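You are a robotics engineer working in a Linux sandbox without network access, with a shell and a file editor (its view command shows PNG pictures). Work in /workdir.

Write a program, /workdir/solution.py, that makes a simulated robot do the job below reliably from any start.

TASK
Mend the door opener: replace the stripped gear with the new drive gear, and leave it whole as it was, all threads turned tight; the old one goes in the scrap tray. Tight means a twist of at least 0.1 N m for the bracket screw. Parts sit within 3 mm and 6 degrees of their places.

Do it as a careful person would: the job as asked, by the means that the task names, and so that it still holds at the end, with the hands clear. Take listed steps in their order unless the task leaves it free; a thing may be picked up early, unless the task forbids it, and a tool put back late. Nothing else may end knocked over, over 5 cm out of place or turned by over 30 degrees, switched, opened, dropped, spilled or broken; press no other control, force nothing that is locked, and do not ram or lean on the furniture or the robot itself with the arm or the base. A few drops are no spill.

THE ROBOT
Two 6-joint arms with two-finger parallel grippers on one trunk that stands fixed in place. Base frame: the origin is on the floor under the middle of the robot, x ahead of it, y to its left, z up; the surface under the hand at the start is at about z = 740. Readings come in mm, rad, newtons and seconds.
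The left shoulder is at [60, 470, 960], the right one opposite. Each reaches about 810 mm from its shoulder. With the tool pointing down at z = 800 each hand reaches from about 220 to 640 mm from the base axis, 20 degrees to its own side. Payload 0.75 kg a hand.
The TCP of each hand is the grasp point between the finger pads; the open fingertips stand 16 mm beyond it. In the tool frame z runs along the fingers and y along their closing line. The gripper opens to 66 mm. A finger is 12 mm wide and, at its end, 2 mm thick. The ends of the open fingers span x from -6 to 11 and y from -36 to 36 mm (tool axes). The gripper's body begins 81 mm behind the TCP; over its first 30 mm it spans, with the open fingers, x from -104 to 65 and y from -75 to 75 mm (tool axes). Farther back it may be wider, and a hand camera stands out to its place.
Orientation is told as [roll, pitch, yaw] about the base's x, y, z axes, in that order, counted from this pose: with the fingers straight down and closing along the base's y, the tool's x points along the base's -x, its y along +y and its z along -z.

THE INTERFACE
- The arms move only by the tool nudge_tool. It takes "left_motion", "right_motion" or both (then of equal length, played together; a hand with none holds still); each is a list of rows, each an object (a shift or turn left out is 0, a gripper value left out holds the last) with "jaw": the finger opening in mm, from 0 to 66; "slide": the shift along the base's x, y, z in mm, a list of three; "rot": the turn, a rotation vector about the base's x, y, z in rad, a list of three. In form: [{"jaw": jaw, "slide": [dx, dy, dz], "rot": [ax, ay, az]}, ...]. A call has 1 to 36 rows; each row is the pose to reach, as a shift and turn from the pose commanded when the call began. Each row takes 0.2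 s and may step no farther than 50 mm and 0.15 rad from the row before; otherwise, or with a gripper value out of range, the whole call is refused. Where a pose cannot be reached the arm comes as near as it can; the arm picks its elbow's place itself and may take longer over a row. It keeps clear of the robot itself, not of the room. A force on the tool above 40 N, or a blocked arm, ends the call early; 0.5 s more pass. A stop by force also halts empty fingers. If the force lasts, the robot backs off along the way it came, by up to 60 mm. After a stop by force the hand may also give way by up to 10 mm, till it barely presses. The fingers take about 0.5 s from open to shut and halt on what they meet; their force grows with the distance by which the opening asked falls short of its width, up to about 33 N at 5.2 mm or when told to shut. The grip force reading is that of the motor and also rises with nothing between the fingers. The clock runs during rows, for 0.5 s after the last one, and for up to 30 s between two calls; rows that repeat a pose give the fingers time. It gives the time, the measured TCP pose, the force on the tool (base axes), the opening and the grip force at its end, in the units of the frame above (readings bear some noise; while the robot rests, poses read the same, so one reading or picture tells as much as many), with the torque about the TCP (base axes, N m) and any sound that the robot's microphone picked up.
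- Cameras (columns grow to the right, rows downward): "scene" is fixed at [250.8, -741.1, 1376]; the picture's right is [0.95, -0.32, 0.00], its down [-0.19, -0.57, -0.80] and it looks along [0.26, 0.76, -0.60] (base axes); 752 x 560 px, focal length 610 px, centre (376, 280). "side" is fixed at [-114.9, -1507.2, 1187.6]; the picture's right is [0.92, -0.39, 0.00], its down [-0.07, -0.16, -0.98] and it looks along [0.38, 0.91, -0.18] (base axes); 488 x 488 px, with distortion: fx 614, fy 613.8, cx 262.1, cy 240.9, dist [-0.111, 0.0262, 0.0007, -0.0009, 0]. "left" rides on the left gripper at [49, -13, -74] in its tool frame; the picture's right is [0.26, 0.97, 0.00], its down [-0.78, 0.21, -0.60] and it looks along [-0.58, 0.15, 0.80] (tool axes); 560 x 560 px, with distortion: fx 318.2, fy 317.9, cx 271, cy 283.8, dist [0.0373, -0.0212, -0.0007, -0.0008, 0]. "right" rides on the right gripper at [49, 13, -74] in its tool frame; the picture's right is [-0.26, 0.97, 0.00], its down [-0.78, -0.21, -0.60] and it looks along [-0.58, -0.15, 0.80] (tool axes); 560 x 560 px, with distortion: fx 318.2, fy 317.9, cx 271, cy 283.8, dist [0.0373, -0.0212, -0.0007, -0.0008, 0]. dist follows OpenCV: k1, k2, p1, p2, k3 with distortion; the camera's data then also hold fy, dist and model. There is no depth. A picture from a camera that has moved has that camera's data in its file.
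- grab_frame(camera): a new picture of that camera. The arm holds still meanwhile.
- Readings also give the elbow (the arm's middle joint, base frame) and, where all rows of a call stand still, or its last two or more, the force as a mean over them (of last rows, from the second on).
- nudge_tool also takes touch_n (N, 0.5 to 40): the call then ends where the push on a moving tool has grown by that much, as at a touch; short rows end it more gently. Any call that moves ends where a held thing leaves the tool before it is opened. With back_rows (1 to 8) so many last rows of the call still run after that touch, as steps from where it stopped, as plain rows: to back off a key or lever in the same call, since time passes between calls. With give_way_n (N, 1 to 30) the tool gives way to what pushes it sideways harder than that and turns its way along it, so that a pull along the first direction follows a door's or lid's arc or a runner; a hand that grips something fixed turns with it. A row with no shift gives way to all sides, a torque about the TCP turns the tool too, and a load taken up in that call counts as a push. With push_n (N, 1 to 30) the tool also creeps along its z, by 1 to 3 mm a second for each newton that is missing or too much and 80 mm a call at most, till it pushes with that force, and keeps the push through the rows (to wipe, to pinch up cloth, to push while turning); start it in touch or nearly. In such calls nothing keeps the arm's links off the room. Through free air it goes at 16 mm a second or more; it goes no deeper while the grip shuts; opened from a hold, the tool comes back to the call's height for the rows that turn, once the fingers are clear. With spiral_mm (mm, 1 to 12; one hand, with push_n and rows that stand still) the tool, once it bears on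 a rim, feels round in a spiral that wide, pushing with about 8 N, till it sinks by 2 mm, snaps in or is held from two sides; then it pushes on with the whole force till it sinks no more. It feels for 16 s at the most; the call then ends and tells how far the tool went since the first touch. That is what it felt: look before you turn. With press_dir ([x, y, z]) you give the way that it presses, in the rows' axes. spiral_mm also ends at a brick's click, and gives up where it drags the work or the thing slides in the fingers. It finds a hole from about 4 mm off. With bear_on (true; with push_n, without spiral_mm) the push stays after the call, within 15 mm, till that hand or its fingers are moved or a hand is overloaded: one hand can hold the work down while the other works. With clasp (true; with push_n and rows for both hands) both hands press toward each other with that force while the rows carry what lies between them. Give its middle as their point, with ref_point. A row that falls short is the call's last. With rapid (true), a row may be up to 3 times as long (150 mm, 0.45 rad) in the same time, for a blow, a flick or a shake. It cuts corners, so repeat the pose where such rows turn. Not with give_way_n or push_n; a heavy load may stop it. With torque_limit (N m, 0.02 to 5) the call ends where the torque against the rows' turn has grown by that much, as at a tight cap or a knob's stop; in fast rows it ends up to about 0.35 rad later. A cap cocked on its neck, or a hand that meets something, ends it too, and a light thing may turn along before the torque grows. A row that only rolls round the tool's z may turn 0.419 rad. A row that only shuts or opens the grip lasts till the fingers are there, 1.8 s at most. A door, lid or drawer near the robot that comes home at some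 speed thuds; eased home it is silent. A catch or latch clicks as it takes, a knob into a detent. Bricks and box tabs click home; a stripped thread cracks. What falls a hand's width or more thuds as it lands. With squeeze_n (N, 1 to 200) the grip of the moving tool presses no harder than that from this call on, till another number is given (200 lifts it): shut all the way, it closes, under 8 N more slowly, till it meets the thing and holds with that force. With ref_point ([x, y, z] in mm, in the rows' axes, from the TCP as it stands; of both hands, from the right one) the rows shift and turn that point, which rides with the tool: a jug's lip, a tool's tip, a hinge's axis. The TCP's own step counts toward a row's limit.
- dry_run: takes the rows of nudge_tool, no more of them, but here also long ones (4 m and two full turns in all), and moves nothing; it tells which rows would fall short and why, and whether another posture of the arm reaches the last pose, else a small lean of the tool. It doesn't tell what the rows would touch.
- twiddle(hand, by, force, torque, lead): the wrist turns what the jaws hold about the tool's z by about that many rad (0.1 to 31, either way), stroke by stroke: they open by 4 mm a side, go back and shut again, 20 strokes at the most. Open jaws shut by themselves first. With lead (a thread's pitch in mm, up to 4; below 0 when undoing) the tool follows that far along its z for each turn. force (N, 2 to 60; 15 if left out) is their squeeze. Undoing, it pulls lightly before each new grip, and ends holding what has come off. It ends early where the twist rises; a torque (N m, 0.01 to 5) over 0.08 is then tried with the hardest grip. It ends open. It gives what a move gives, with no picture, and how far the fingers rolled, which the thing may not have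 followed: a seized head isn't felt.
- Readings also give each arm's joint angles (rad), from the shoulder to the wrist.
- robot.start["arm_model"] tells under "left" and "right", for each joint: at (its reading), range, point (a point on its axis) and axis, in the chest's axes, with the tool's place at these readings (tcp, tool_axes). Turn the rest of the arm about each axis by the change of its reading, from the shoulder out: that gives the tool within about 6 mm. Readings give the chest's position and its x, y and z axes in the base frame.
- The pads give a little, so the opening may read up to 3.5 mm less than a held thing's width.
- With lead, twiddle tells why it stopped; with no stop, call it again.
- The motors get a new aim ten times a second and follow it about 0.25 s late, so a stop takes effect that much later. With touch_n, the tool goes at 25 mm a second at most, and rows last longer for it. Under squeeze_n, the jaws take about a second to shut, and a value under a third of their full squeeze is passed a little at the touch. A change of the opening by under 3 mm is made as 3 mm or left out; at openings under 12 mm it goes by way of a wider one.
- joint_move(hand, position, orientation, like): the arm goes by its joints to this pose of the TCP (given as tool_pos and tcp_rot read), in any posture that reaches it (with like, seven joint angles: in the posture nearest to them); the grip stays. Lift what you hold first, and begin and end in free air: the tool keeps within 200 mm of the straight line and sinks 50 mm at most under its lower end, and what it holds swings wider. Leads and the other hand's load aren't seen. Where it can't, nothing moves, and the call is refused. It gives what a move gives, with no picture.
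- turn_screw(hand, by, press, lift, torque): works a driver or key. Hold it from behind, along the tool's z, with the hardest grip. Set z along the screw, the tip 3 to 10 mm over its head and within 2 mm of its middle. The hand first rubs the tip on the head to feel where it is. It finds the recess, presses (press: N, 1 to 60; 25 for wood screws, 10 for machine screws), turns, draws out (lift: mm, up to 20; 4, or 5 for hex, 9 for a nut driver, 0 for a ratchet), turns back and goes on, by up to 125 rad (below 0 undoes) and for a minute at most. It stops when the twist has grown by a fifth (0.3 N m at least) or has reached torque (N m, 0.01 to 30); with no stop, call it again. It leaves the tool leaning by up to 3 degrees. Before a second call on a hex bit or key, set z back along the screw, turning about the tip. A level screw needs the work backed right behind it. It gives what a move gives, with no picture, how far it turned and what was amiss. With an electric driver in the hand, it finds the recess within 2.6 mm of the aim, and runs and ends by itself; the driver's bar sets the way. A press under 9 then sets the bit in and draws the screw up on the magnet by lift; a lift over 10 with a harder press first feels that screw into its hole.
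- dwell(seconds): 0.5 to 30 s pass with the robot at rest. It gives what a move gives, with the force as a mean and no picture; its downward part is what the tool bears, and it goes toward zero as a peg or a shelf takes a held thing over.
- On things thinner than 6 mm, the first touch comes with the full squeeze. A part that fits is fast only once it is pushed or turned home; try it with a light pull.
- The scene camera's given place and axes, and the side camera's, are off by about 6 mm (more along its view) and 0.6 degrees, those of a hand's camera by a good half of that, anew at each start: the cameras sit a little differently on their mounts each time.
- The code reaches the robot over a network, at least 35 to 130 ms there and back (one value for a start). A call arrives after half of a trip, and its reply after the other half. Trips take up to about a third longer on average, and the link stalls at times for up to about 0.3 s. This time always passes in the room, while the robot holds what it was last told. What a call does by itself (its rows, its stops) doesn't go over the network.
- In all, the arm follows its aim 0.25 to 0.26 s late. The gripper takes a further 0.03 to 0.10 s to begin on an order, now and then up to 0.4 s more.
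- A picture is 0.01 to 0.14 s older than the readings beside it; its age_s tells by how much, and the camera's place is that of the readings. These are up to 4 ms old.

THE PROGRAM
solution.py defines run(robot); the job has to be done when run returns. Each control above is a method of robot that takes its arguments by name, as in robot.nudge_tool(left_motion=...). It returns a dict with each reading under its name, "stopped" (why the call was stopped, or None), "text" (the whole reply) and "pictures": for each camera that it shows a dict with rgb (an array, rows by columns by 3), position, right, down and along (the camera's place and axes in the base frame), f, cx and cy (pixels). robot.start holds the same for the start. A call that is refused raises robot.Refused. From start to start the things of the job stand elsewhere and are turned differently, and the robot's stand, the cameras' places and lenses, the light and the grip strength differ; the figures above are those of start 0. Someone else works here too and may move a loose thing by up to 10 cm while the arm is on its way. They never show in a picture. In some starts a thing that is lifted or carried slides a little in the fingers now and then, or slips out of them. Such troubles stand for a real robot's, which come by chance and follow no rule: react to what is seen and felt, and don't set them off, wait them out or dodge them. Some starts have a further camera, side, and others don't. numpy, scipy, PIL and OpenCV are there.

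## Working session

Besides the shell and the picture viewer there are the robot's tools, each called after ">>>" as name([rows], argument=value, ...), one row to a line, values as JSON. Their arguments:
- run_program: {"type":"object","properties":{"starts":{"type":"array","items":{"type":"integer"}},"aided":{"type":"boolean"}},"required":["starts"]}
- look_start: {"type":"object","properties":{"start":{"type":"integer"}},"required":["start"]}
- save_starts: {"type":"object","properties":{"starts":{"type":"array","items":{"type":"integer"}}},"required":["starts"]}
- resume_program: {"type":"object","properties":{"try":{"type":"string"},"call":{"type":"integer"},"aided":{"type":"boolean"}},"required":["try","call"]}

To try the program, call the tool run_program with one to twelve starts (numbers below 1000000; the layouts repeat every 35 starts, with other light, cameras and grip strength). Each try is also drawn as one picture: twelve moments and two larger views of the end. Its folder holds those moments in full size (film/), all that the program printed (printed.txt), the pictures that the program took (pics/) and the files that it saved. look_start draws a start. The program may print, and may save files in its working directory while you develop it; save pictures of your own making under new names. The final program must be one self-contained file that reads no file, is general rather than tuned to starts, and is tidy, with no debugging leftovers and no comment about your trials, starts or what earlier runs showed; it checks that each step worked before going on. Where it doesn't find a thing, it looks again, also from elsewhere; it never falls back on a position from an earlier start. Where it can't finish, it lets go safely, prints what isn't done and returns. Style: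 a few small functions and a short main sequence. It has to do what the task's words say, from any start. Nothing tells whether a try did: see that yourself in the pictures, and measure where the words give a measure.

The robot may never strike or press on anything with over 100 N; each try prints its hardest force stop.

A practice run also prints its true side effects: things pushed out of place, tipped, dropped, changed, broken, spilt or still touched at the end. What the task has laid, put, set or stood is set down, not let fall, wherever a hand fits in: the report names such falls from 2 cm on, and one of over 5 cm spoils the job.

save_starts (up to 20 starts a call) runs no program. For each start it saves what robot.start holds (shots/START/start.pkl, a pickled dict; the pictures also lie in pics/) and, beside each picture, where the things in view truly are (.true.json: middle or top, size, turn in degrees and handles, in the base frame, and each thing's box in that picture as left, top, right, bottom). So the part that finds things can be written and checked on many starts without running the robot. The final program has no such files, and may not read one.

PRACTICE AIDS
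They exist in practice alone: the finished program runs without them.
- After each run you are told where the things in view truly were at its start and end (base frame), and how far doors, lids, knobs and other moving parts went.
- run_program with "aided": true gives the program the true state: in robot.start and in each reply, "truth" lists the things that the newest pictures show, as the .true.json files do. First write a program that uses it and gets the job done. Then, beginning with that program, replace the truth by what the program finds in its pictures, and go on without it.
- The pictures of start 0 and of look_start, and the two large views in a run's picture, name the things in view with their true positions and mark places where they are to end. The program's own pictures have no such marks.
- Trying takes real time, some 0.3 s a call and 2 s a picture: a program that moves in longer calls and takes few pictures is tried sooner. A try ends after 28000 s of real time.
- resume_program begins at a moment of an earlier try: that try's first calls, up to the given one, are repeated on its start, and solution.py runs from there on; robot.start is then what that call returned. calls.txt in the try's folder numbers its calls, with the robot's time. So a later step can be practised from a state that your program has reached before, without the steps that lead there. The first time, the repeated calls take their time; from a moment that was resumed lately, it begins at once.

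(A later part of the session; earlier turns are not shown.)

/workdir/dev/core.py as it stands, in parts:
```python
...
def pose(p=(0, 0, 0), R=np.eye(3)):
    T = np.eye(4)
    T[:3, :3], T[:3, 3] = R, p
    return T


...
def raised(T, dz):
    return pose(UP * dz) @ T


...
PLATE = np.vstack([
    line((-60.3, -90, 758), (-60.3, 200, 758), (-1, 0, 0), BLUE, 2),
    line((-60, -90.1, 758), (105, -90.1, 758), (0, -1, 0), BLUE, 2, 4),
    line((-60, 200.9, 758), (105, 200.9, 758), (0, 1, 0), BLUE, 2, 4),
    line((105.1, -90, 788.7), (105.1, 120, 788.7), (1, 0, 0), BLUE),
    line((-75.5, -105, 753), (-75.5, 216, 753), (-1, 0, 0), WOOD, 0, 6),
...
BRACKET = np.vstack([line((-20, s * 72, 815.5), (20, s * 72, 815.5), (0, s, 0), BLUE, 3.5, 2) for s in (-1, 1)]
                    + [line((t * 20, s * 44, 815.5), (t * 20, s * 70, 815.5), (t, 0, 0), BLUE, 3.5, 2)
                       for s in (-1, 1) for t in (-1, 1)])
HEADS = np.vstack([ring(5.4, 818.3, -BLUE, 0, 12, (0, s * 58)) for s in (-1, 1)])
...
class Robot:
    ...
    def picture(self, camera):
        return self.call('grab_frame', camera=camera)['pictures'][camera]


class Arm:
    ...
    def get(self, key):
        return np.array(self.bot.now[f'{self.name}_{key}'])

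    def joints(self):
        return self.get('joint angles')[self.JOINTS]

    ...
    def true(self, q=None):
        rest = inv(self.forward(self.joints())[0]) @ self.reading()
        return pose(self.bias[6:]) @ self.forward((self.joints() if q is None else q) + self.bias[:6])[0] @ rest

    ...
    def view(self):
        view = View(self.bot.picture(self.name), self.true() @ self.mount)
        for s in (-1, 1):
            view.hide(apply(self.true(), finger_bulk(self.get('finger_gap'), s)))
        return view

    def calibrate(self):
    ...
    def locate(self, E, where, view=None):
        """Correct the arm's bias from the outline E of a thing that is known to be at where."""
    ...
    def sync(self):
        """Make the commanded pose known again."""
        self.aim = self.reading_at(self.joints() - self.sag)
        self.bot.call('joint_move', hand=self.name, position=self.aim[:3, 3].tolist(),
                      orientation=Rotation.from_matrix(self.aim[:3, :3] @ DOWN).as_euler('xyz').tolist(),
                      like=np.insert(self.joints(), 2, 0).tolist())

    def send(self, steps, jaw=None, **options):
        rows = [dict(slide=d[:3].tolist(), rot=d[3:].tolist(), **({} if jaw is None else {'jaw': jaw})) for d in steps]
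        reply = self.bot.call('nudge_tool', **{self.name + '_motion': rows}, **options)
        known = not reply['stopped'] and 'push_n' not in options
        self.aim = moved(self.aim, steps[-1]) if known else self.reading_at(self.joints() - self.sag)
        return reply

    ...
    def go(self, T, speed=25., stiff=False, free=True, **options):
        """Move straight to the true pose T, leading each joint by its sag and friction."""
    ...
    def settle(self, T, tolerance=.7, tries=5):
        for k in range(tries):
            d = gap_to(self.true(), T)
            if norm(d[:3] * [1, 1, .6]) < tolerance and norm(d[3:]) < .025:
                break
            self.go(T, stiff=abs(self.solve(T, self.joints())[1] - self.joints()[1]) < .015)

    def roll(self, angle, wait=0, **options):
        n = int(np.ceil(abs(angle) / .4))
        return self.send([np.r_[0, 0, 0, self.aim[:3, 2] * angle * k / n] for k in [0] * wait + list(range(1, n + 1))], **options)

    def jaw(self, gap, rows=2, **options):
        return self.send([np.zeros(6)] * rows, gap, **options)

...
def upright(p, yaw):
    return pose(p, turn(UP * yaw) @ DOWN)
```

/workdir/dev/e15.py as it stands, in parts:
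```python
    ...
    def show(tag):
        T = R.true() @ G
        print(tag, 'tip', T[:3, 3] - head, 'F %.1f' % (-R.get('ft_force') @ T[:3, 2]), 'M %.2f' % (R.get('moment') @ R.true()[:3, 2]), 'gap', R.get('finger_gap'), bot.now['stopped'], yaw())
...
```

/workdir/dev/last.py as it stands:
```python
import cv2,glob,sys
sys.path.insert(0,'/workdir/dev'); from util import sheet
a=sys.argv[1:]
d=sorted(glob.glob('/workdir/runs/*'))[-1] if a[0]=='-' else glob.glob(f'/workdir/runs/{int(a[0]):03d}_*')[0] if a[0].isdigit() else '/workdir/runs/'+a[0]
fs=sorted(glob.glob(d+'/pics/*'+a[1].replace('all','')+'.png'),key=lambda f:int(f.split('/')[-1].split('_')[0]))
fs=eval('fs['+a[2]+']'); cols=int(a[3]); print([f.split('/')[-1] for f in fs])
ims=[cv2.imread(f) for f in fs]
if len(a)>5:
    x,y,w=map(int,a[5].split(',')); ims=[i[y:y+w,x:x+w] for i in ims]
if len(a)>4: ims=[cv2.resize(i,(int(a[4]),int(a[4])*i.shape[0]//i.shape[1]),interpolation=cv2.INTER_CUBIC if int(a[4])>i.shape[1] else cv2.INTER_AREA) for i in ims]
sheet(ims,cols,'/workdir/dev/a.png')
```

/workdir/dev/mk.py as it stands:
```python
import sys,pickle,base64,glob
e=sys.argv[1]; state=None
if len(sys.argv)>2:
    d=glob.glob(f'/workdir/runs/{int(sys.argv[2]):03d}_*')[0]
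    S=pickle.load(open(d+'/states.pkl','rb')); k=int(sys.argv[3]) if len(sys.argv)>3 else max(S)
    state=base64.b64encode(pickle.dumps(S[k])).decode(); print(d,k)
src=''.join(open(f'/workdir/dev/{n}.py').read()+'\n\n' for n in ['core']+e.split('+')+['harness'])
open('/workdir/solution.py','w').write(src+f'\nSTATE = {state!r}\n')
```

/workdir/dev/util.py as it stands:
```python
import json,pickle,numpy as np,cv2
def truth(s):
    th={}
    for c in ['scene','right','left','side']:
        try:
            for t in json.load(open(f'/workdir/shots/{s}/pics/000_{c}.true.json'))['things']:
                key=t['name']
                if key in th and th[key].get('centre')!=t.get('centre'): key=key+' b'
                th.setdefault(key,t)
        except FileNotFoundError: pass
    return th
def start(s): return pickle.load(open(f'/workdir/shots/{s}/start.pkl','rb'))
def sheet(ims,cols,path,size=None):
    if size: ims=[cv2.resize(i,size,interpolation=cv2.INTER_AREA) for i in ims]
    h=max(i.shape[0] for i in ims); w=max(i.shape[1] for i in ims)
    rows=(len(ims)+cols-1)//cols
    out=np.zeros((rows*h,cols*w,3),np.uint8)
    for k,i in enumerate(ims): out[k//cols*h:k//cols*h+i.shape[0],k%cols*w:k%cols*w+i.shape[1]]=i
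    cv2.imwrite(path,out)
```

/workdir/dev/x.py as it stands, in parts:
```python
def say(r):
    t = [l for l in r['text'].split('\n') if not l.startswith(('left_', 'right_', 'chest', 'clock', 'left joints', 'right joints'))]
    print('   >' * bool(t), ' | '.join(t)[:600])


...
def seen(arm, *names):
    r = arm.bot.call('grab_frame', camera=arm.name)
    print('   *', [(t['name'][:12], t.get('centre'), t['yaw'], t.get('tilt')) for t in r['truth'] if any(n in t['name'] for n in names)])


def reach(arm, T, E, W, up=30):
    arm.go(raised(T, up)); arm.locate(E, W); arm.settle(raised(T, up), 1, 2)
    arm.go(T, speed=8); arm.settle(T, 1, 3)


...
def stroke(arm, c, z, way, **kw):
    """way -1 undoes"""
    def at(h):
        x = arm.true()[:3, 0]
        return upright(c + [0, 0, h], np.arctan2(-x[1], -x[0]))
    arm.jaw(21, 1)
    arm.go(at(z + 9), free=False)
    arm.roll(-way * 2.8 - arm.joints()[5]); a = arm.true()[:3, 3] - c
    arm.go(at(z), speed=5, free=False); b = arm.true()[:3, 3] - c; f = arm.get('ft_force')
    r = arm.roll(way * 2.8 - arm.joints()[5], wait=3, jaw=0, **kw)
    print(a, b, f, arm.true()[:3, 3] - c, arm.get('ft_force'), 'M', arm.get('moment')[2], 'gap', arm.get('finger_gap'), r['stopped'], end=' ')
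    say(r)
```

```bash
cd /workdir/dev; tail -12 ../runs/015_start5/printed.txt | cut -c1-250; python3 - <<'E'
from util import *
th=truth(5)
for k,v in th.items(): print(k,{a:b for a,b in v.items() if a not in('box','name')})
for s in range(0,35,4):
    p=start(s)['pictures']; print(s,[ (k,round(v['f']),round(v['cx']),round(v['cy']),v['rgb'].shape) for k,v in p.items()])
E
cat > e17.py <<'E'
def main(bot, L, R):
    c = np.array([400., -40, 0]); W = pose(c); E = np.vstack([PLATE, BRACKET, HEADS])
    R.jaw(30, 2); R.go(raised(R.true(), 50)); R.sync(); R.roll(-R.joints()[5]); R.jaw(40)
    reach(R, upright(c + [0, 0, 850], .9), E, W); R.show()
    R.jaw(0, 3, squeeze_n=200)
    say(R.go(upright(c + [0, 0, 895], .9), speed=6, free=False))
    P = np.array([300., -140, 0])
    R.go(upright(P + [0, 0, 895], .9)); R.go(upright(P + [0, 0, 780], .9))
    R.go(upright(P + [0, 0, 763], .9), speed=4, free=False); R.show()
    R.jaw(40); R.go(upright(P + [0, 0, 880], .9)); seen(R, 'cap', 'spro', 'screw')
    R.go(upright([330, -300, 1050], .5))
    L.sync(); L.go(upright(c + [-20, 40, 980], 0)); L.calibrate(); L.locate(E, W)
    s = c + [0, 58, 0]
    L.jaw(21); reach(L, upright(s + [0, 0, 841], -.9), E, W, 25)
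    for k in range(10):
        stroke(L, s, 832.8, -1); seen(L, 'bracket screw')
    L.jaw(30, 2); L.go(raised(L.true(), 50)); L.sync(); L.roll(-L.joints()[5]); seen(L, 'bracket screw')
    L.go(upright([300, 300, 1030], 0))
    bot.mark('both free')
E
python3 mk.py x+e17 15 133
```

```text
   * [('bracket scre', [400.0, 18.0, 811.0], -89.0, 0), ('bracket scre', [400.0, -98.0, 817.0], -121.0, 1)]
## call 115 
[  0.91   1.2  841.86] [  0.27   0.59 832.06] [-4.1 -4.4  4.2] [  0.82   0.79 832.06] [1.1 2.1 7.6] M -0.04 gap 9.6 None  
   * [('bracket scre', [400.0, 18.0, 811.0], -89.0, 0), ('bracket scre', [400.0, -98.0, 817.0], -166.0, 1)]
## call 121 
[ -0.9    1.8  841.28] [ -1.09   0.71 832.16] [-2.6 -1.8  7.5] [  0.14   0.79 832.25] [1.9 1.6 9.7] M -0.07 gap 9.8 None  
   * [('bracket scre', [400.0, 18.0, 811.0], -89.0, 0), ('bracket scre', [400.0, -98.0, 817.0], 157.0, 2)]
## call 127 
[  0.9    2.77 845.33] [ -0.4    0.99 832.25] [-0.7  0.1  6.7] [  0.74   1.   832.26] [-3.5 -4.1  6.3] M -0.02 gap 9.9 None  
   * [('bracket scre', [400.0, 18.0, 811.0], -89.0, 0), ('bracket scre', [400.0, -98.0, 817.0], 119.0, 1)]
## call 133 
## call 133 end
new drive gear {'centre': [399.0, 272.0, 755.0], 'size': [71.0, 71.0, 30.0], 'yaw': -113.0, 'tilt': 0, 'foot_top_z': [740.0, 770.0]}
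bearing bracket {'centre': [400.0, -40.0, 818.0], 'size': [144.0, 40.0, 13.0], 'yaw': -90.0, 'tilt': 0, 'foot_top_z': [812.0, 825.0]}
chain sprocket {'centre': [400.0, -40.0, 833.0], 'size': [50.0, 50.0, 17.0], 'yaw': -90.0, 'tilt': 0, 'foot_top_z': [825.0, 842.0]}
bracket screw {'centre': [400.0, 18.0, 811.0], 'size': [11.0, 11.0, 18.0], 'yaw': -90.0, 'tilt': 0, 'foot_top_z': [802.0, 820.0]}
bracket screw b {'centre': [400.0, -98.0, 811.0], 'size': [11.0, 11.0, 18.0], 'yaw': -90.0, 'tilt': 0, 'foot_top_z': [802.0, 820.0]}
shaft cap {'centre': [400.0, -40.0, 851.0], 'size': [24.0, 23.0, 17.0], 'yaw': -90.0, 'tilt': 0, 'foot_top_z': [842.0, 859.0]}
stripped gear {'centre': [400.0, -40.0, 789.0], 'size': [71.0, 71.0, 30.0], 'yaw': -90.0, 'tilt': 0, 'foot_top_z': [774.0, 804.0]}
scrap tray inside {'top': [538.0, -281.0, 744.0], 'size': [100.0, 120.0], 'yaw': -7.0}
cross screwdriver {'centre': [424.0, -335.0, 848.0], 'size': [204.0, 34.0, 31.0], 'yaw': -105.0, 'tilt': 86, 'foot_top_z': [745.0, 951.0], 'handles': [[425.0, -331.0, 905.0]]}
screw block {'centre': [418.0, -272.0, 775.0], 'size': [162.0, 70.0, 70.0], 'yaw': -87.0, 'tilt': 0, 'foot_top_z': [740.0, 810.0]}
scrap tray {'centre': [538.0, -281.0, 754.0], 'size': [130.0, 110.0, 28.0], 'yaw': -97.0, 'tilt': 0, 'foot_top_z': [740.0, 768.0]}
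0 [('scene', 610, 376, 280, (560, 752, 3)), ('right', 318, 271, 284, (560, 560, 3)), ('left', 318, 271, 284, (560, 560, 3)), ('side', 614, 262, 241, (488, 488, 3))]
4 [('scene', 649, 376, 280, (560, 752, 3)), ('right', 318, 271, 284, (560, 560, 3)), ('left', 318, 271, 284, (560, 560, 3)), ('side', 514, 262, 241, (488, 488, 3))]
8 [('scene', 620, 376, 280, (560, 752, 3)), ('right', 318, 271, 284, (560, 560, 3)), ('left', 318, 271, 284, (560, 560, 3)), ('side', 473, 262, 241, (488, 488, 3))]
12 [('scene', 669, 376, 280, (560, 752, 3)), ('right', 318, 271, 284, (560, 560, 3)), ('left', 318, 271, 284, (560, 560, 3)), ('side', 478, 262, 241, (488, 488, 3))]
16 [('scene', 635, 376, 280, (560, 752, 3)), ('right', 318, 271, 284, (560, 560, 3)), ('left', 318, 271, 284, (560, 560, 3)), ('side', 492, 262, 241, (488, 488, 3))]
20 [('scene', 605, 376, 280, (560, 752, 3)), ('right', 318, 271, 284, (560, 560, 3)), ('left', 318, 271, 284, (560, 560, 3)), ('side', 614, 262, 241, (488, 488, 3))]
24 [('scene', 769, 376, 280, (560, 752, 3)), ('right', 318, 271, 284, (560, 560, 3)), ('left', 318, 271, 284, (560, 560, 3)), ('side', 497, 262, 241, (488, 488, 3))]
28 [('scene', 654, 376, 280, (560, 752, 3)), ('right', 318, 271, 284, (560, 560, 3)), ('left', 318, 271, 284, (560, 560, 3)), ('side', 614, 262, 241, (488, 488, 3))]
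32 [('scene', 670, 376, 280, (560, 752, 3)), ('right', 318, 271, 284, (560, 560, 3)), ('left', 318, 271, 284, (560, 560, 3)), ('side', 442, 262, 241, (488, 488, 3))]
/workdir/runs/015_start5 133
```

>>> resume_program(try="015_start5", call=133, aided=true)

```text
start 5: the program ran to its end; ended at 282 s after 21 calls; force stops 0; side effects: none; picture: runs/027_start5/film.png
truly, at the start (base frame, mm): new drive gear middle [399.0, 272.0, 755.0], turned -113.0 degrees; bearing bracket middle [400.0, -40.0, 818.0], turned -90.0 degrees; chain sprocket middle [400.0, -40.0, 833.0], turned -90.0 degrees; bracket screw middle [400.0, 18.0, 811.0], turned -90.0 degrees; bracket screw middle [400.0, -98.0, 811.0], turned -90.0 degrees; shaft cap middle [400.0, -40.0, 851.0], turned -90.0 degrees; stripped gear middle [400.0, -40.0, 789.0], turned -90.0 degrees; scrap tray inside top [538.0, -281.0, 744.0], turned -7.0 degrees; cross screwdriver middle [424.0, -335.0, 848.0], turned -105.0 degrees; screw block middle [418.0, -272.0, 775.0], turned -87.0 degrees; scrap tray middle [538.0, -281.0, 754.0], turned -97.0 degrees
truly, at the end (base frame, mm): new drive gear middle [399.0, 272.0, 755.0], turned -113.0 degrees; bearing bracket middle [400.0, -40.0, 818.0], turned -90.0 degrees; chain sprocket middle [305.0, -139.0, 757.0], turned -100.0 degrees; bracket screw middle [400.0, 18.0, 811.0], turned -89.0 degrees; bracket screw middle [400.0, -98.0, 817.0], turned 119.0 degrees; shaft cap middle [305.0, -61.0, 748.0], turned -91.0 degrees; stripped gear middle [400.0, -40.0, 789.0], turned -90.0 degrees; scrap tray inside top [538.0, -281.0, 744.0], turned -7.0 degrees; cross screwdriver middle [424.0, -335.0, 848.0], turned -105.0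 degrees; screw block middle [418.0, -272.0, 775.0], turned -87.0 degrees; scrap tray middle [538.0, -281.0, 754.0], turned -97.0 degrees
  locate right d [-0.18 -0.11 -0.25] [ 0.01  0.09 -0.11] good 0.82 sd [0.22 0.18 0.23]
 t 262.6 true [399.9  -40.34 849.73] tilt [-0.26 -0.44] F [-3.8 -4.3 -0.8] M [ 0.21 -0.07 -0.04] gap 39.9 0.1 stop None
 
 t 274.5 true [ 301.21 -137.    770.1 ] tilt [0.47 0.64] F [-3.2 -1.  19.1] M [-0.45  0.   -0.14] gap 22.8 26.1 stop None
   * [('chain sprock', [305.0, -139.0, 757.0], -100.0, 21), ('bracket scre', [400.0, 18.0, 811.0], -89.0, 0), ('bracket scre', [400.0, -98.0, 817.0], 119.0, 0), ('shaft cap', [305.0, -61.0, 748.0], -91.0, 0), ('screw block', [418.0, -272.0, 775.0], -87.0, 0), ('cross screwd', [424.0, -335.0, 848.0], -105.0, 86)]
Traceback (most recent call last):
  File "solution.py", line 515, in run
    main(bot, *arms)
    ~~~~^^^^^^^^^^^^
  File "solution.py", line 476, in main
    L.sync(); L.go(upright(c + [-20, 40, 980], 0)); L.calibrate(); L.locate(E, W)
              ~~~~^^^^^^^^^^^^^^^^^^^^^^^^^^^^^^^^
  File "solution.py", line 370, in go
    goal = self.solve(moved(now, d * s), last, q[1] if stiff else None)
  File "solution.py", line 351, in solve
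    raise RuntimeError('out of reach')
RuntimeError: out of reach

## call 154 end
```

```bash
cd /workdir/dev; sed -i 's/\[300., -140, 0\]/[310., -200, 0]/; s/c + \[-20, 40, 980\]/c + [-40, 80, 960]/' e17.py; python3 mk.py x+e17 15 133
```

```text
/workdir/runs/015_start5 133
```

>>> resume_program(try="015_start5", call=133, aided=true)

```text
start 5: the program ran to its end; ended at 307 s after 41 calls; force stops 0; side effects: none; picture: runs/028_start5/film.png
truly, at the start (base frame, mm): new drive gear middle [399.0, 272.0, 755.0], turned -113.0 degrees; bearing bracket middle [400.0, -40.0, 818.0], turned -90.0 degrees; chain sprocket middle [400.0, -40.0, 833.0], turned -90.0 degrees; bracket screw middle [400.0, 18.0, 811.0], turned -90.0 degrees; bracket screw middle [400.0, -98.0, 811.0], turned -90.0 degrees; shaft cap middle [400.0, -40.0, 851.0], turned -90.0 degrees; stripped gear middle [400.0, -40.0, 789.0], turned -90.0 degrees; scrap tray inside top [538.0, -281.0, 744.0], turned -7.0 degrees; cross screwdriver middle [424.0, -335.0, 848.0], turned -105.0 degrees; screw block middle [418.0, -272.0, 775.0], turned -87.0 degrees; scrap tray middle [538.0, -281.0, 754.0], turned -97.0 degrees
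truly, at the end (base frame, mm): new drive gear middle [399.0, 272.0, 755.0], turned -113.0 degrees; bearing bracket middle [400.0, -40.0, 818.0], turned -90.0 degrees; chain sprocket middle [312.0, -200.0, 748.0], turned -92.0 degrees; bracket screw middle [400.0, 18.0, 811.0], turned -79.0 degrees; bracket screw middle [400.0, -98.0, 817.0], turned 119.0 degrees; shaft cap middle [305.0, -61.0, 748.0], turned -91.0 degrees; stripped gear middle [400.0, -40.0, 789.0], turned -90.0 degrees; scrap tray inside top [538.0, -281.0, 744.0], turned -7.0 degrees; cross screwdriver middle [424.0, -335.0, 848.0], turned -105.0 degrees; screw block middle [418.0, -272.0, 775.0], turned -87.0 degrees; scrap tray middle [538.0, -281.0, 754.0], turned -97.0 degrees; leaflet middle [774.0, -42.0, 873.0], turned -91.0 degrees
  locate right d [-0.36  0.16 -0.34] [-0.04  0.06  0.01] good 0.84 sd [0.22 0.18 0.23]
 t 260.5 true [399.95 -39.65 849.58] tilt [ 0.   -0.02] F [1.1 0.8 2.1] M [-0.19  0.1   0.  ] gap 39.9 0.1 stop None
 
 t 272.9 true [ 311.96 -198.04  767.68] tilt [0.24 0.2 ] F [-1.4 -0.9 16. ] M [-0.23  0.26 -0.04] gap 22.2 26.1 stop None
   * [('chain sprock', [312.0, -200.0, 748.0], -92.0, 0), ('bracket scre', [400.0, 18.0, 811.0], -89.0, 0), ('bracket scre', [400.0, -98.0, 817.0], 119.0, 0), ('shaft cap', [305.0, -61.0, 748.0], -91.0, 0), ('screw block', [418.0, -272.0, 775.0], -87.0, 0), ('cross screwd', [424.0, -335.0, 848.0], -105.0, 86)]
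calibrate left [ 2.67 -0.91 -3.06 -0.   -0.    0.  ] 0.9610483355523857
  locate left d [-1.3  -3.54  0.55] [ 0.5  -1.49 -4.76] good 0.90 sd [0.54 0.41 0.23]
  locate left d [ 0.09  1.35 -0.76] [ 0.1   0.16 -0.1 ] good 0.88 sd [0.18 0.17 0.27]
[  0.68   0.28 841.42] [  1.51  -0.65 832.01] [ 0.4 -1.4  6.2] [  1.62  -0.35 832.  ] [-4.4  6.4  5.1] M 0.01 gap 9.6 None  
   * [('bracket scre', [400.0, 18.0, 811.0], -79.0, 0), ('bracket scre', [400.0, -98.0, 817.0], 119.0, 0)]
on.py", line 480, in main
    stroke(L, s, 832.8, -1); seen(L, 'bracket screw')
    ~~~~~~^^^^^^^^^^^^^^^^^
  File "solution.py", line 459, in stroke
    arm.go(at(z), speed=5, free=False); b = arm.true()[:3, 3] - c; f = arm.get('ft_force')
    ~~~~~~^^^^^^^^^^^^^^^^^^^^^^^^^^^^
  File "solution.py", line 376, in go
    reply = self.send(steps + steps[-1:], **options)
  File "solution.py", line 342, in send
    reply = self.bot.call('nudge_tool', **{self.name + '_motion': rows}, **options)
  File "solution.py", line 511, in call
    return plain(name, **kw)
  File "solution.py", line 219, in call
    reply = getattr(self.robot, name)(**kw)
           ~~~~~~~~~~~~^^
Refused: row 1 steps farther than a row can; nothing moved

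## call 173 end
```

```bash
cd /workdir/dev; cat > lg.py <<'E'
import pickle,glob,sys,numpy as np
np.set_printoptions(precision=2,suppress=True,linewidth=220)
a=sys.argv[1:]
d=sorted(glob.glob('/workdir/runs/*'))[-1] if a[0]=='-' else glob.glob(f'/workdir/runs/{int(a[0]):03d}_*')[0] if a[0].isdigit() else '/workdir/runs/'+a[0]
log=pickle.load(open(d+'/log.pkl','rb')); first=min(pickle.load(open(d+'/states.pkl','rb')))
for i,(n,kw,r) in eval('list(enumerate(log))['+a[1]+']'):
    h='left' if 'left_motion' in kw or kw.get('hand')=='left' else 'right'
    if h+'_tool_pos' not in r or n=='grab_frame': print(i+first,n,kw); continue
    m=kw.get(h+'_motion',[{}])
    t=[l for l in r['text'].split('\n') if not l.startswith(('left_', 'right_', 'chest', 'clock'))]
    print(i+first,n[:5],h[0],len(m),np.array(m[-1].get('slide',[])).round(0),np.array(m[-1].get('rot',[])),m[-1].get('jaw'),'->',np.array(r[h+'_tool_pos']),np.array(r[h+'_joint angles'])[[0,1,3,4,5,6]],'F',np.array(r[h+'_ft_force']),'gap',r[h+'_finger_gap'],r['clock'],' '.join(t)[:200])
E
python3 lg.py - -10:
```

```text
164 nudge l 2 [ 0. -1.  0.] [-0. -0. -0.] None -> [401.3  21.7 840.9] [0.91 0.9  0.86 0.03 1.39 0.09] F [ 0.9 -1.4 -0.4] gap 21.3 296.9 left joints allow a turn about the tool's z of: [3.142, -2.967]
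165 nudge l 1 [0. 0. 0.] [0. 0. 0.] 21 -> [401.4  21.6 840.9] [0.91 0.9  0.86 0.03 1.39 0.09] F [ 0.4 -1.8 -0.6] gap 21.3 297.7 left joints allow a turn about the tool's z of: [3.142, -2.967]
166 nudge l 2 [ 0. -0.  8.] [-0.01 -0.01 -0.  ] None -> [402.6  21.2 840.1] [0.91 0.9  0.88 0.03 1.37 0.09] F [  8.8 -10.3  -1.6] gap 21.3 298.7 left joints allow a turn about the tool's z of: [3.142, -2.967]
167 nudge l 7 [0. 0. 0.] [ 0.01 -0.12 -2.71] None -> [402.7  21.6 841.8] [ 0.91  0.89  0.88  0.02  1.38 -2.61] F [ 5.6 -7.8 -1.4] gap 21.3 300.7 left joints allow a turn about the tool's z of: [0.349, -5.585]
168 nudge l 6 [ -2.   2. -26.] [0.02 0.02 0.01] None -> [403.6  20.7 832.4] [ 0.91  0.91  0.88  0.02  1.35 -2.61] F [ 0.4 -1.4  6.2] gap 21.3 302.5 left joints allow a turn about the tool's z of: [0.349, -5.585]
169 nudge l 4 [0. 0. 0.] [0.   0.   0.19] 0 -> [403.7  21.  832.4] [ 0.91  0.91  0.88  0.03  1.35 -2.43] F [-4.4  6.4  5.1] gap 9.6 304.1 left joints allow a turn about the tool's z of: [0.524, -5.411]
170 grab_frame {'camera': 'left'}
171 nudge l 1 [0. 0. 0.] [0. 0. 0.] 21 -> [403.7  21.1 832.4] [ 0.91  0.91  0.88  0.03  1.36 -2.43] F [-6.7  7.8  3.6] gap 20.4 305.3 left joints allow a turn about the tool's z of: [0.524, -5.411]
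172 nudge l 2 [ 1. -3. 27.] [-0.02 -0.02 -0.01] None -> [400.9  20.4 838.7] [ 0.91  0.9   0.87  0.02  1.38 -2.42] F [ 1.4 -0.4 -3.3] gap 20.5 306.3 left joints allow a turn about the tool's z of: [0.524, -5.411]
173 nudge l 14 [0. 0. 0.] [ 0.02 -0.24 -5.22] None -> [401.3  19.7 841.6] [ 0.92  0.9   0.87  0.02  1.38 -3.04] F [ 0.8 -0.9 -2.8] gap 20.5 307.3 left hand out of reach, approached as far as the arm can: row 2 (row 2: joint 6 at its end (1 is at the shoulder); short by 1.0 mm and 0.105 rad) left joints allow a turn about the tool's z of: [0.0, 
```

```bash
cd /workdir/dev; python3 - <<'E'
s=open('core.py').read()
s=s.replace("""    def roll(self, angle, wait=0, **options):
        n =""","""    def wrist(self):
        return self.joints()[5] * np.sign(self.axes[5] @ self.T0[:3, 2])

    def roll(self, angle, wait=0, **options):
        n =""")
open('core.py','w').write(s)
s=open('x.py').read().replace('arm.joints()[5]','arm.wrist()').replace("'left joints', 'right joints'","'left joints', 'right joints'")
open('x.py','w').write(s)
E
cat > e18.py <<'E'
def main(bot, L, R):
    c = np.array([400., -40, 0]); W = pose(c); E = np.vstack([PLATE, BRACKET, HEADS])
    s = c + [0, 58, 0]
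    for k in range(10):
        stroke(L, s, 832.8, -1); seen(L, 'bracket screw')
    L.jaw(30, 2); L.go(raised(L.true(), 40)); L.sync(); L.roll(-L.wrist()); seen(L, 'bracket screw')
    L.go(upright([300, 300, 1030], 0))
    bot.mark('both free')
    R.jaw(62); R.go(upright(c + [0, 0, 930], np.pi / 2)); R.locate(E[:len(PLATE) + len(BRACKET)], W)
    reach(R, upright(c + [0, 0, 829], np.pi / 2), E[:len(PLATE) + len(BRACKET)], W); R.show()
    bot.mark('at bracket')
    R.jaw(0, 3); R.show(); R.view()
    for z in (840, 855, 870, 895):
        say(R.go(upright(c + [0, 0, z], np.pi / 2), speed=5, free=False)); R.show(); seen(R, 'brack', 'gear')
    bot.picture('side')
    bot.mark('bracket up')
E
python3 mk.py x+e18 28 164
```

```text
/workdir/runs/028_start5 164
```

>>> resume_program(try="028_start5", call=164, aided=true)

```text
start 5: the program ran to its end; ended at 450 s after 88 calls; force stops 0; side effects: opn bridge is still touched; picture: runs/029_start5/film.png
truly, at the start (base frame, mm): new drive gear middle [399.0, 272.0, 755.0], turned -113.0 degrees; bearing bracket middle [400.0, -40.0, 818.0], turned -90.0 degrees; chain sprocket middle [400.0, -40.0, 833.0], turned -90.0 degrees; bracket screw middle [400.0, 18.0, 811.0], turned -90.0 degrees; bracket screw middle [400.0, -98.0, 811.0], turned -90.0 degrees; shaft cap middle [400.0, -40.0, 851.0], turned -90.0 degrees; stripped gear middle [400.0, -40.0, 789.0], turned -90.0 degrees; scrap tray inside top [538.0, -281.0, 744.0], turned -7.0 degrees; cross screwdriver middle [424.0, -335.0, 848.0], turned -105.0 degrees; screw block middle [418.0, -272.0, 775.0], turned -87.0 degrees; scrap tray middle [538.0, -281.0, 754.0], turned -97.0 degrees
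truly, at the end (base frame, mm): new drive gear middle [399.0, 272.0, 755.0], turned -113.0 degrees; bearing bracket middle [398.0, -43.0, 873.0], turned -89.0 degrees; chain sprocket middle [312.0, -200.0, 748.0], turned -93.0 degrees; bracket screw middle [399.0, 16.0, 865.0], turned -135.0 degrees; bracket screw middle [399.0, -101.0, 867.0], turned 116.0 degrees; shaft cap middle [305.0, -61.0, 748.0], turned -91.0 degrees; stripped gear middle [400.0, -40.0, 789.0], turned -90.0 degrees; scrap tray inside top [538.0, -281.0, 744.0], turned -7.0 degrees; screw block middle [418.0, -272.0, 775.0], turned -87.0 degrees; cross screwdriver middle [424.0, -335.0, 848.0], turned -105.0 degrees; scrap tray middle [538.0, -281.0, 754.0], turned -97.0 degrees; leaflet middle [774.0, -42.0, 873.0], turned -91.0 degrees
ap 9.6 None  
   * [('bracket scre', [400.0, 18.0, 817.0], -95.0, 1), ('bracket scre', [400.0, -98.0, 817.0], 119.0, 0)]
[ -0.6   -0.63 842.51] [  0.44  -0.18 832.93] [ 0.8 -2.   2.3] [  0.02  -0.06 832.22] [-1.7  1.9  4.4] M -0.04 gap 9.8 None  
   * [('bracket scre', [400.0, 18.0, 817.0], -135.0, 0), ('bracket scre', [400.0, -98.0, 817.0], 119.0, 0)]
   * [('bracket scre', [400.0, 18.0, 817.0], -134.0, 0), ('bracket scre', [400.0, -98.0, 817.0], 119.0, 0)]
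## call 230 both free
  locate right d [-0.32  0.12  0.07] [ 0.03  0.04 -0.12] good 0.70 sd [0.29 0.24 0.23]
  locate right d [-0.41 -0.17  0.23] [-0.01 -0.05  0.01] good 0.68 sd [0.16 0.22 0.16]
 t 437.9 true [401.08 -38.15 830.71] tilt [-0.06  0.05] F [1.9 3.2 1.2] M [-0.2   0.14  0.05] gap 62.1 0.0 stop None
## call 241 at bracket
 t 439.4 true [399.21 -37.28 829.92] tilt [-0.11 -0.02] F [-2.6 -2.1  0.9] M [ 0.26 -0.03  0.03] gap 39.8 26.0 stop None
 
 t 441.5 true [399.07 -38.6  831.37] tilt [-0.21 -0.37] F [ 6.7  9.1 -7.8] M [ 0.22 -0.23 -0.01] gap 39.8 25.9 stop None
   * [('new drive ge', [399.0, 272.0, 755.0], -113.0, 0), ('bearing brac', [400.0, -41.0, 820.0], -89.0, 0), ('bracket scre', [400.0, 18.0, 817.0], -134.0, 0), ('bracket scre', [400.0, -98.0, 817.0], 116.0, 0), ('stripped gea', [400.0, -40.0, 789.0], -90.0, 0)]
 
 t 444.0 true [399.07 -38.49 844.61] tilt [-0.27 -0.31] F [ 5.5  7.3 -9. ] M [ 0.27 -0.15  0.03] gap 39.8 26.2 stop None
   * [('new drive ge', [399.0, 272.0, 755.0], -113.0, 0), ('bearing brac', [400.0, -41.0, 833.0], -89.0, 0), ('bracket scre', [400.0, 18.0, 825.0], -134.0, 0), ('bracket scre', [401.0, -98.0, 826.0], 117.0, 0), ('stripped gea', [400.0, -40.0, 789.0], -90.0, 0)]
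 
 t 446.8 true [398.9  -38.52 862.75] tilt [-0.28 -0.3 ] F [ 7.3 11.  -6.5] M [ 0.22 -0.18  0.04] gap 39.8 26.2 stop None
   * [('new drive ge', [399.0, 272.0, 755.0], -113.0, 0), ('bearing brac', [400.0, -41.0, 851.0], -89.0, 0), ('bracket scre', [400.0, 18.0, 843.0], -134.0, 0), ('bracket scre', [401.0, -98.0, 844.0], 117.0, 0), ('stripped gea', [400.0, -40.0, 789.0], -90.0, 0)]
 
 t 449.7 true [397.43 -41.   884.82] tilt [-0.67 -0.84] F [ 1.9  2.  -6.6] M [ 0.18 -0.11 -0.01] gap 39.8 25.7 stop None
   * [('new drive ge', [399.0, 272.0, 755.0], -113.0, 0), ('bearing brac', [398.0, -43.0, 873.0], -89.0, 1), ('bracket scre', [399.0, 16.0, 865.0], -135.0, 1), ('bracket scre', [399.0, -101.0, 866.0], 116.0, 1), ('stripped gea', [400.0, -40.0, 789.0], -90.0, 0)]
## call 252 bracket up
## call 252 end
```

```bash
cd /workdir/dev; python3 last.py - all -9: 3 520
```

```text
['272_left.png', '277_right.png', '279_right.png', '287_right.png', '289_right.png', '291_right.png', '293_right.png', '295_right.png', '296_side.png']
```

View /workdir/dev/a.png

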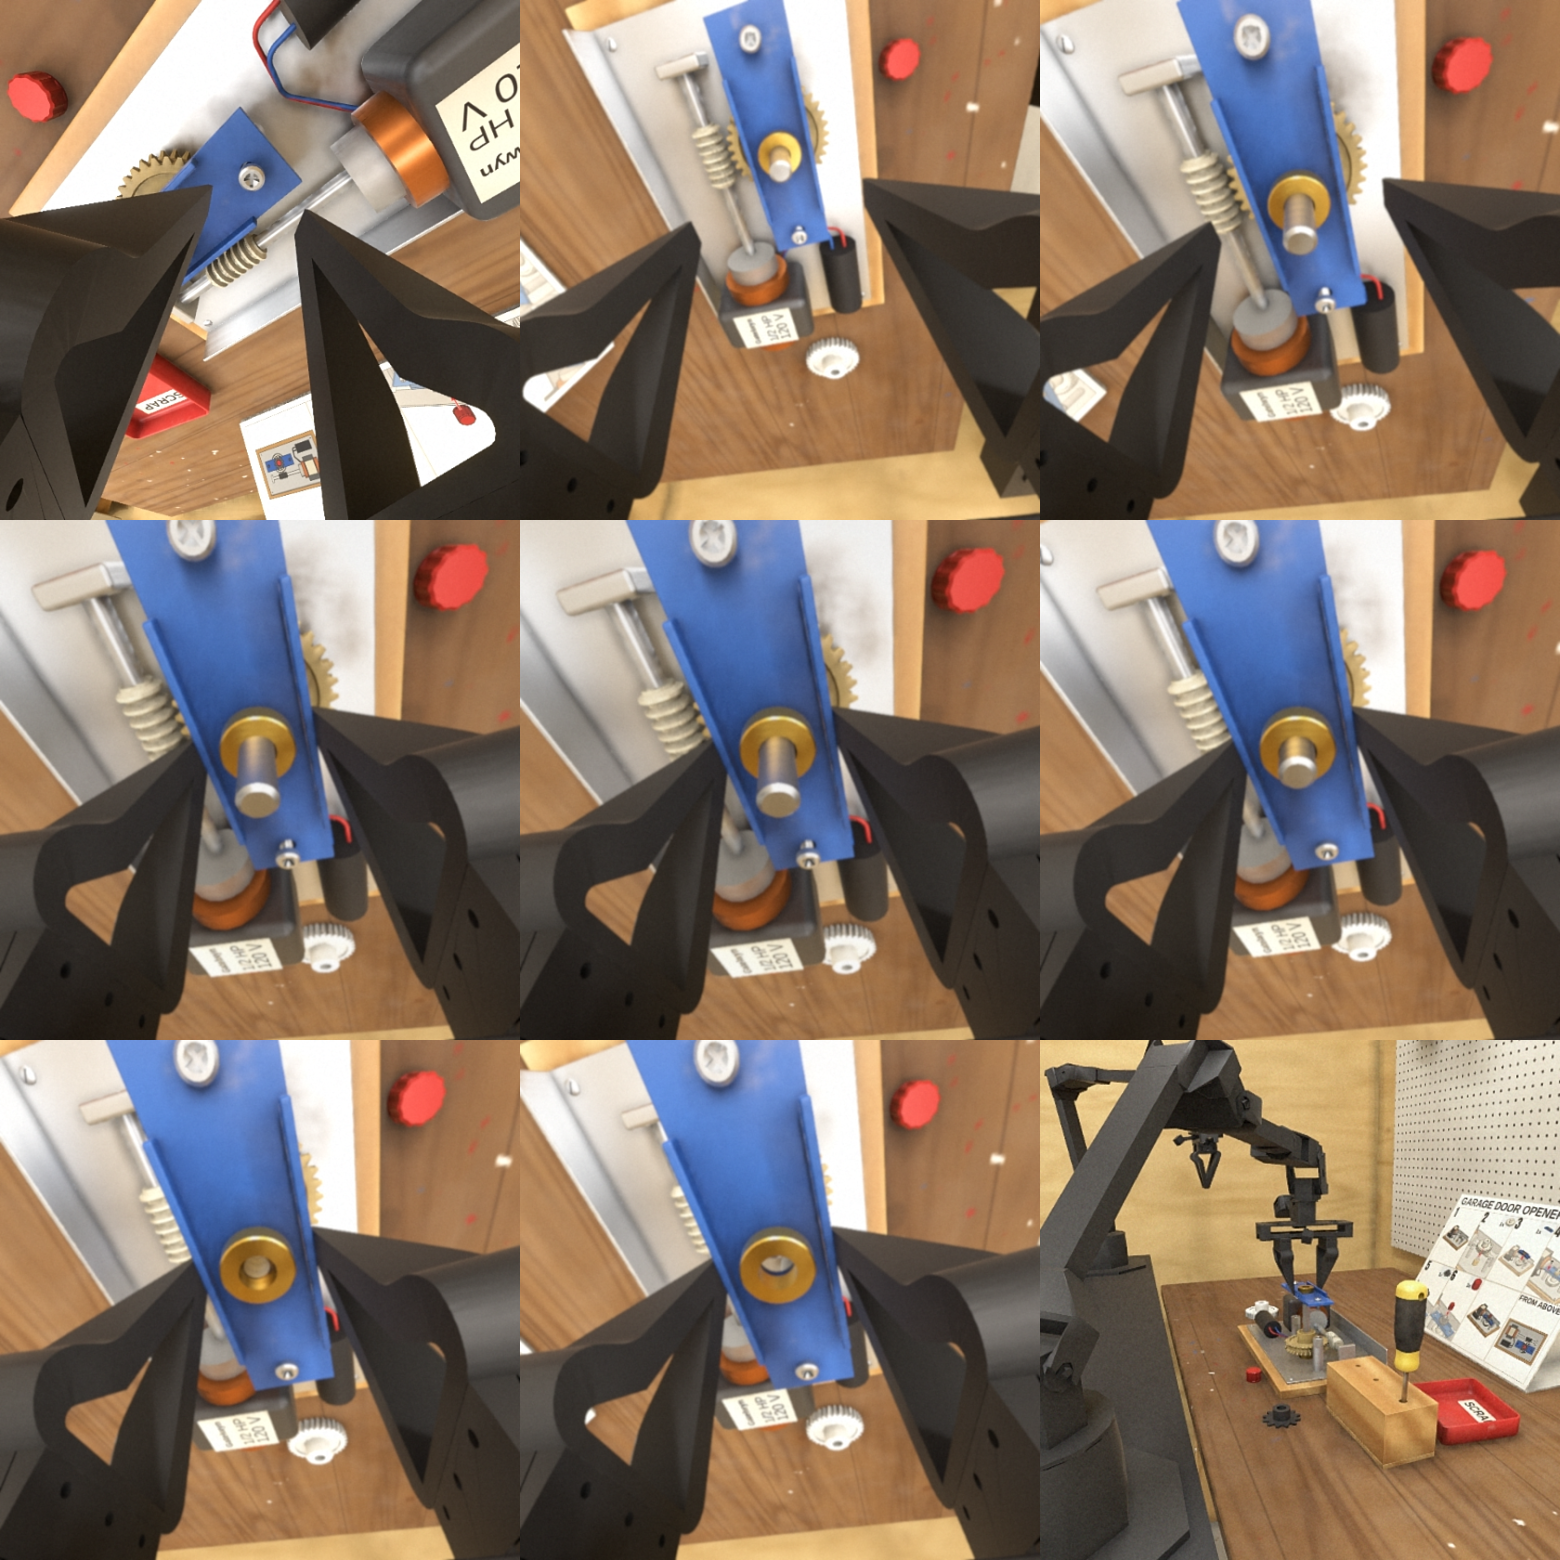

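```bash
cd /workdir/dev; cat > e19.py <<'E'
def main(bot, L, R):
    c = np.array([400., -40, 0]); W = pose(c); E = np.vstack([PLATE])
    h = np.pi / 2
    R.go(upright(c + [0, 0, 905], h), free=False); R.go(upright([312, -198, 905], h)); R.settle(upright([312, -198, 905], h), 2); R.show()
    R.go(upright([312, -198, 800], h)); R.settle(upright([312, -198, 800], h), 1); R.show(); seen(R, 'brack', 'spro')
    R.go(upright([312, -198, 770], h), speed=4, free=False); R.show(); seen(R, 'brack', 'spro')
    R.jaw(60); R.go(upright([312, -198, 850], h)); seen(R, 'brack', 'spro'); bot.picture('side')
    R.go(upright([312, -198, 795], h)); R.go(upright([312, -198, 774], h), speed=5); R.settle(upright([312, -198, 774], h), 1); R.jaw(0, 3); R.show()
    R.go(upright([312, -198, 820], h), speed=8, free=False); seen(R, 'brack', 'spro')
    R.go(upright([312, -330, 800], h)); R.settle(upright([312, -330, 790], h), 1); 
    R.go(upright([312, -330, 752], h), speed=4, free=False); R.show(); seen(R, 'brack')
    R.jaw(60); R.go(upright([312, -330, 830], h)); seen(R, 'brack'); bot.picture('side')
    R.go(upright([312, -330, 780], h)); R.go(upright([312, -330, 758], h), speed=5); R.settle(upright([312, -330, 758], h), 1); R.jaw(0, 3); R.show()
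    R.go(upright([312, -330, 830], h), speed=8, free=False); seen(R, 'brack')
    bot.mark('again in hand')
E
python3 mk.py x+e19 29 252
```

```text
/workdir/runs/029_start5 252
```

>>> resume_program(try="029_start5", call=252, aided=true)

```text
start 5: the program ran to its end; ended at 496 s after 32 calls; force stops 0; side effects: opn bridge is still touched; picture: runs/030_start5/film.png
truly, at the start (base frame, mm): new drive gear middle [399.0, 272.0, 755.0], turned -113.0 degrees; bearing bracket middle [400.0, -40.0, 818.0], turned -90.0 degrees; chain sprocket middle [400.0, -40.0, 833.0], turned -90.0 degrees; bracket screw middle [400.0, 18.0, 811.0], turned -90.0 degrees; bracket screw middle [400.0, -98.0, 811.0], turned -90.0 degrees; shaft cap middle [400.0, -40.0, 851.0], turned -90.0 degrees; stripped gear middle [400.0, -40.0, 789.0], turned -90.0 degrees; scrap tray inside top [538.0, -281.0, 744.0], turned -7.0 degrees; cross screwdriver middle [424.0, -335.0, 848.0], turned -105.0 degrees; screw block middle [418.0, -272.0, 775.0], turned -87.0 degrees; scrap tray middle [538.0, -281.0, 754.0], turned -97.0 degrees
truly, at the end (base frame, mm): new drive gear middle [399.0, 272.0, 755.0], turned -113.0 degrees; bearing bracket middle [313.0, -331.0, 818.0], turned -90.0 degrees; chain sprocket middle [311.0, -200.0, 748.0], turned -93.0 degrees; bracket screw middle [312.0, -274.0, 811.0], turned -137.0 degrees; bracket screw middle [308.0, -392.0, 818.0], turned 113.0 degrees; shaft cap middle [305.0, -61.0, 748.0], turned -91.0 degrees; stripped gear middle [400.0, -40.0, 789.0], turned -90.0 degrees; scrap tray inside top [538.0, -281.0, 744.0], turned -7.0 degrees; cross screwdriver middle [424.0, -335.0, 848.0], turned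 -105.0 degrees; screw block middle [418.0, -272.0, 775.0], turned -87.0 degrees; scrap tray middle [538.0, -281.0, 754.0], turned -97.0 degrees
 t 454.0 true [ 311.33 -196.54  905.47] tilt [-0.07 -0.13] F [ 5.3  5.8 -3.4] M [-0.07  0.1  -0.04] gap 39.8 26.3 stop None
 t 459.5 true [ 311.91 -198.27  799.81] tilt [-0.35 -0.47] F [-1.1  0.6 -3.1] M [-0.05  0.02  0.04] gap 39.8 26.0 stop None
   * [('bearing brac', [312.0, -201.0, 788.0], -89.0, 0), ('chain sprock', [312.0, -200.0, 748.0], -93.0, 0), ('bracket scre', [312.0, -142.0, 780.0], -134.0, 0), ('bracket scre', [314.0, -259.0, 781.0], 117.0, 0)]
 t 462.6 true [ 313.34 -197.24  774.96] tilt [0.3  0.19] F [-4.6 -5.  16.7] M [-0.3   0.37  0.01] gap 39.8 25.7 stop None
   * [('bearing brac', [314.0, -200.0, 764.0], -89.0, 0), ('chain sprock', [312.0, -200.0, 748.0], -93.0, 0), ('bracket scre', [314.0, -141.0, 756.0], -135.0, 0), ('bracket scre', [315.0, -258.0, 756.0], 116.0, 0)]
   * [('bearing brac', [314.0, -200.0, 763.0], -89.0, 0), ('chain sprock', [312.0, -200.0, 748.0], -93.0, 0), ('bracket scre', [314.0, -141.0, 756.0], -135.0, 0), ('bracket scre', [315.0, -258.0, 756.0], 116.0, 0)]
 t 473.3 true [ 312.17 -198.52  774.39] tilt [-0.32 -0.33] F [ 0.8  1.6 -0.5] M [-0.15  0.09  0.06] gap 39.9 26.1 stop None
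   * [('bearing brac', [313.0, -200.0, 810.0], -89.0, 0), ('chain sprock', [311.0, -200.0, 748.0], -93.0, 0), ('bracket scre', [312.0, -141.0, 802.0], -136.0, 0), ('bracket scre', [314.0, -257.0, 802.0], 116.0, 0)]
 t 483.1 true [ 312.81 -330.61  756.51] tilt [ 0.23 -0.15] F [-1.7 -1.7 22.1] M [-0.37  0.47 -0.03] gap 39.8 26.0 stop None
   * [('bearing brac', [313.0, -331.0, 746.0], -89.0, 0), ('bracket scre', [314.0, -273.0, 749.0], -136.0, 0), ('bracket scre', [315.0, -389.0, 749.0], 116.0, 0)]
   * [('bearing brac', [313.0, -331.0, 746.0], -89.0, 0), ('bracket scre', [314.0, -273.0, 749.0], -136.0, 0), ('bracket scre', [315.0, -389.0, 749.0], 116.0, 0)]
 t 492.6 true [ 312.07 -330.97  757.29] tilt [-0.17 -0.38] F [-0.2 -1.9  6.8] M [0.07 0.29 0.03] gap 39.8 26.0 stop None
   * [('bearing brac', [313.0, -331.0, 818.0], -90.0, 1), ('bracket scre', [312.0, -274.0, 811.0], -137.0, 1), ('bracket scre', [308.0, -392.0, 818.0], 113.0, 68)]
## call 284 again in hand
## call 284 end
```

```bash
cd /workdir/dev; python3 lg.py - 6:16 | cut -c1-150; cat > e20.py <<'E'
def main(bot, L, R):
    c = np.array([400., -40, 0]); W = pose(c); E = np.vstack([PLATE])
    R.go(upright([312, -198, 900], .9)); R.jaw(50)
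    R.go(upright(c + [0, 0, 900], .9)); R.locate(E, W)
    R.go(upright(c + [0, 0, 850], .9)); R.locate(E, W); R.settle(upright(c + [0, 0, 850], .9), 1)
    R.go(upright(c + [0, 0, 812], .9), speed=8); R.show(); R.view()
    for k in range(3):
        R.send([np.r_[0, 0, -4, 0, 0, 0]] * 2); R.show()
    R.settle(upright(c + [0, 0, 809], .9)); R.jaw(0, 3); R.show(); R.view()
    for z in (830, 860, 905):
        say(R.go(upright(c + [0, 0, z], .9), speed=5, free=False)); R.show(); seen(R, 'stripped')
    bot.picture('side')
    bot.mark('gear up')
E
python3 mk.py x+e20 30 264
```

```text
258 nudge r 2 [1. 1. 1.] [ 0. -0.  0.] None -> [ 309.9 -193.2  800.2] [ 0.84  0.36  2.03 -0.01  0.71 -0.77] F [-1.1  0.6 -3.1] gap 39.8 459.5 right jo
259 grab_frame {'camera': 'right'}
260 nudge r 12 [ -3.  -3. -37.] [-0.01  0.01 -0.  ] None -> [ 311.2 -192.1  775.7] [ 0.84  0.42  2.05 -0.01  0.62 -0.76] F [-4.6 -5.  16.7] gap 39.8 4
261 grab_frame {'camera': 'right'}
262 nudge r 2 [0. 0. 0.] [0. 0. 0.] 60 -> [ 310.8 -191.7  772.3] [ 0.84  0.43  2.05 -0.01  0.61 -0.76] F [-0.1 -0.7  2.2] gap 59.8 464.0 right joints 
263 nudge r 8 [ 3.  3. 92.] [ 0.02 -0.02  0.  ] None -> [ 311.4 -191.7  852.6] [ 0.84  0.24  2.   -0.01  0.84 -0.76] F [ 0.3  0.8 -4.9] gap 59.8 466.2
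264 grab_frame {'camera': 'right'}
265 grab_frame {'camera': 'side'}
266 nudge r 7 [ -4.  -3. -68.] [-0.03  0.02 -0.  ] None -> [ 310.1 -191.1  796.1] [ 0.84  0.37  2.04 -0.01  0.68 -0.76] F [0.6 0.6 3.1] gap 59.8 468.4
267 nudge r 9 [  0.  -1. -21.] [-0.  0.  0.] None -> [ 311.  -192.5  773.9] [ 0.84  0.43  2.05 -0.01  0.62 -0.77] F [-0.4 -0.2  3.2] gap 59.8 470.9 ri
/workdir/runs/030_start5 264
```

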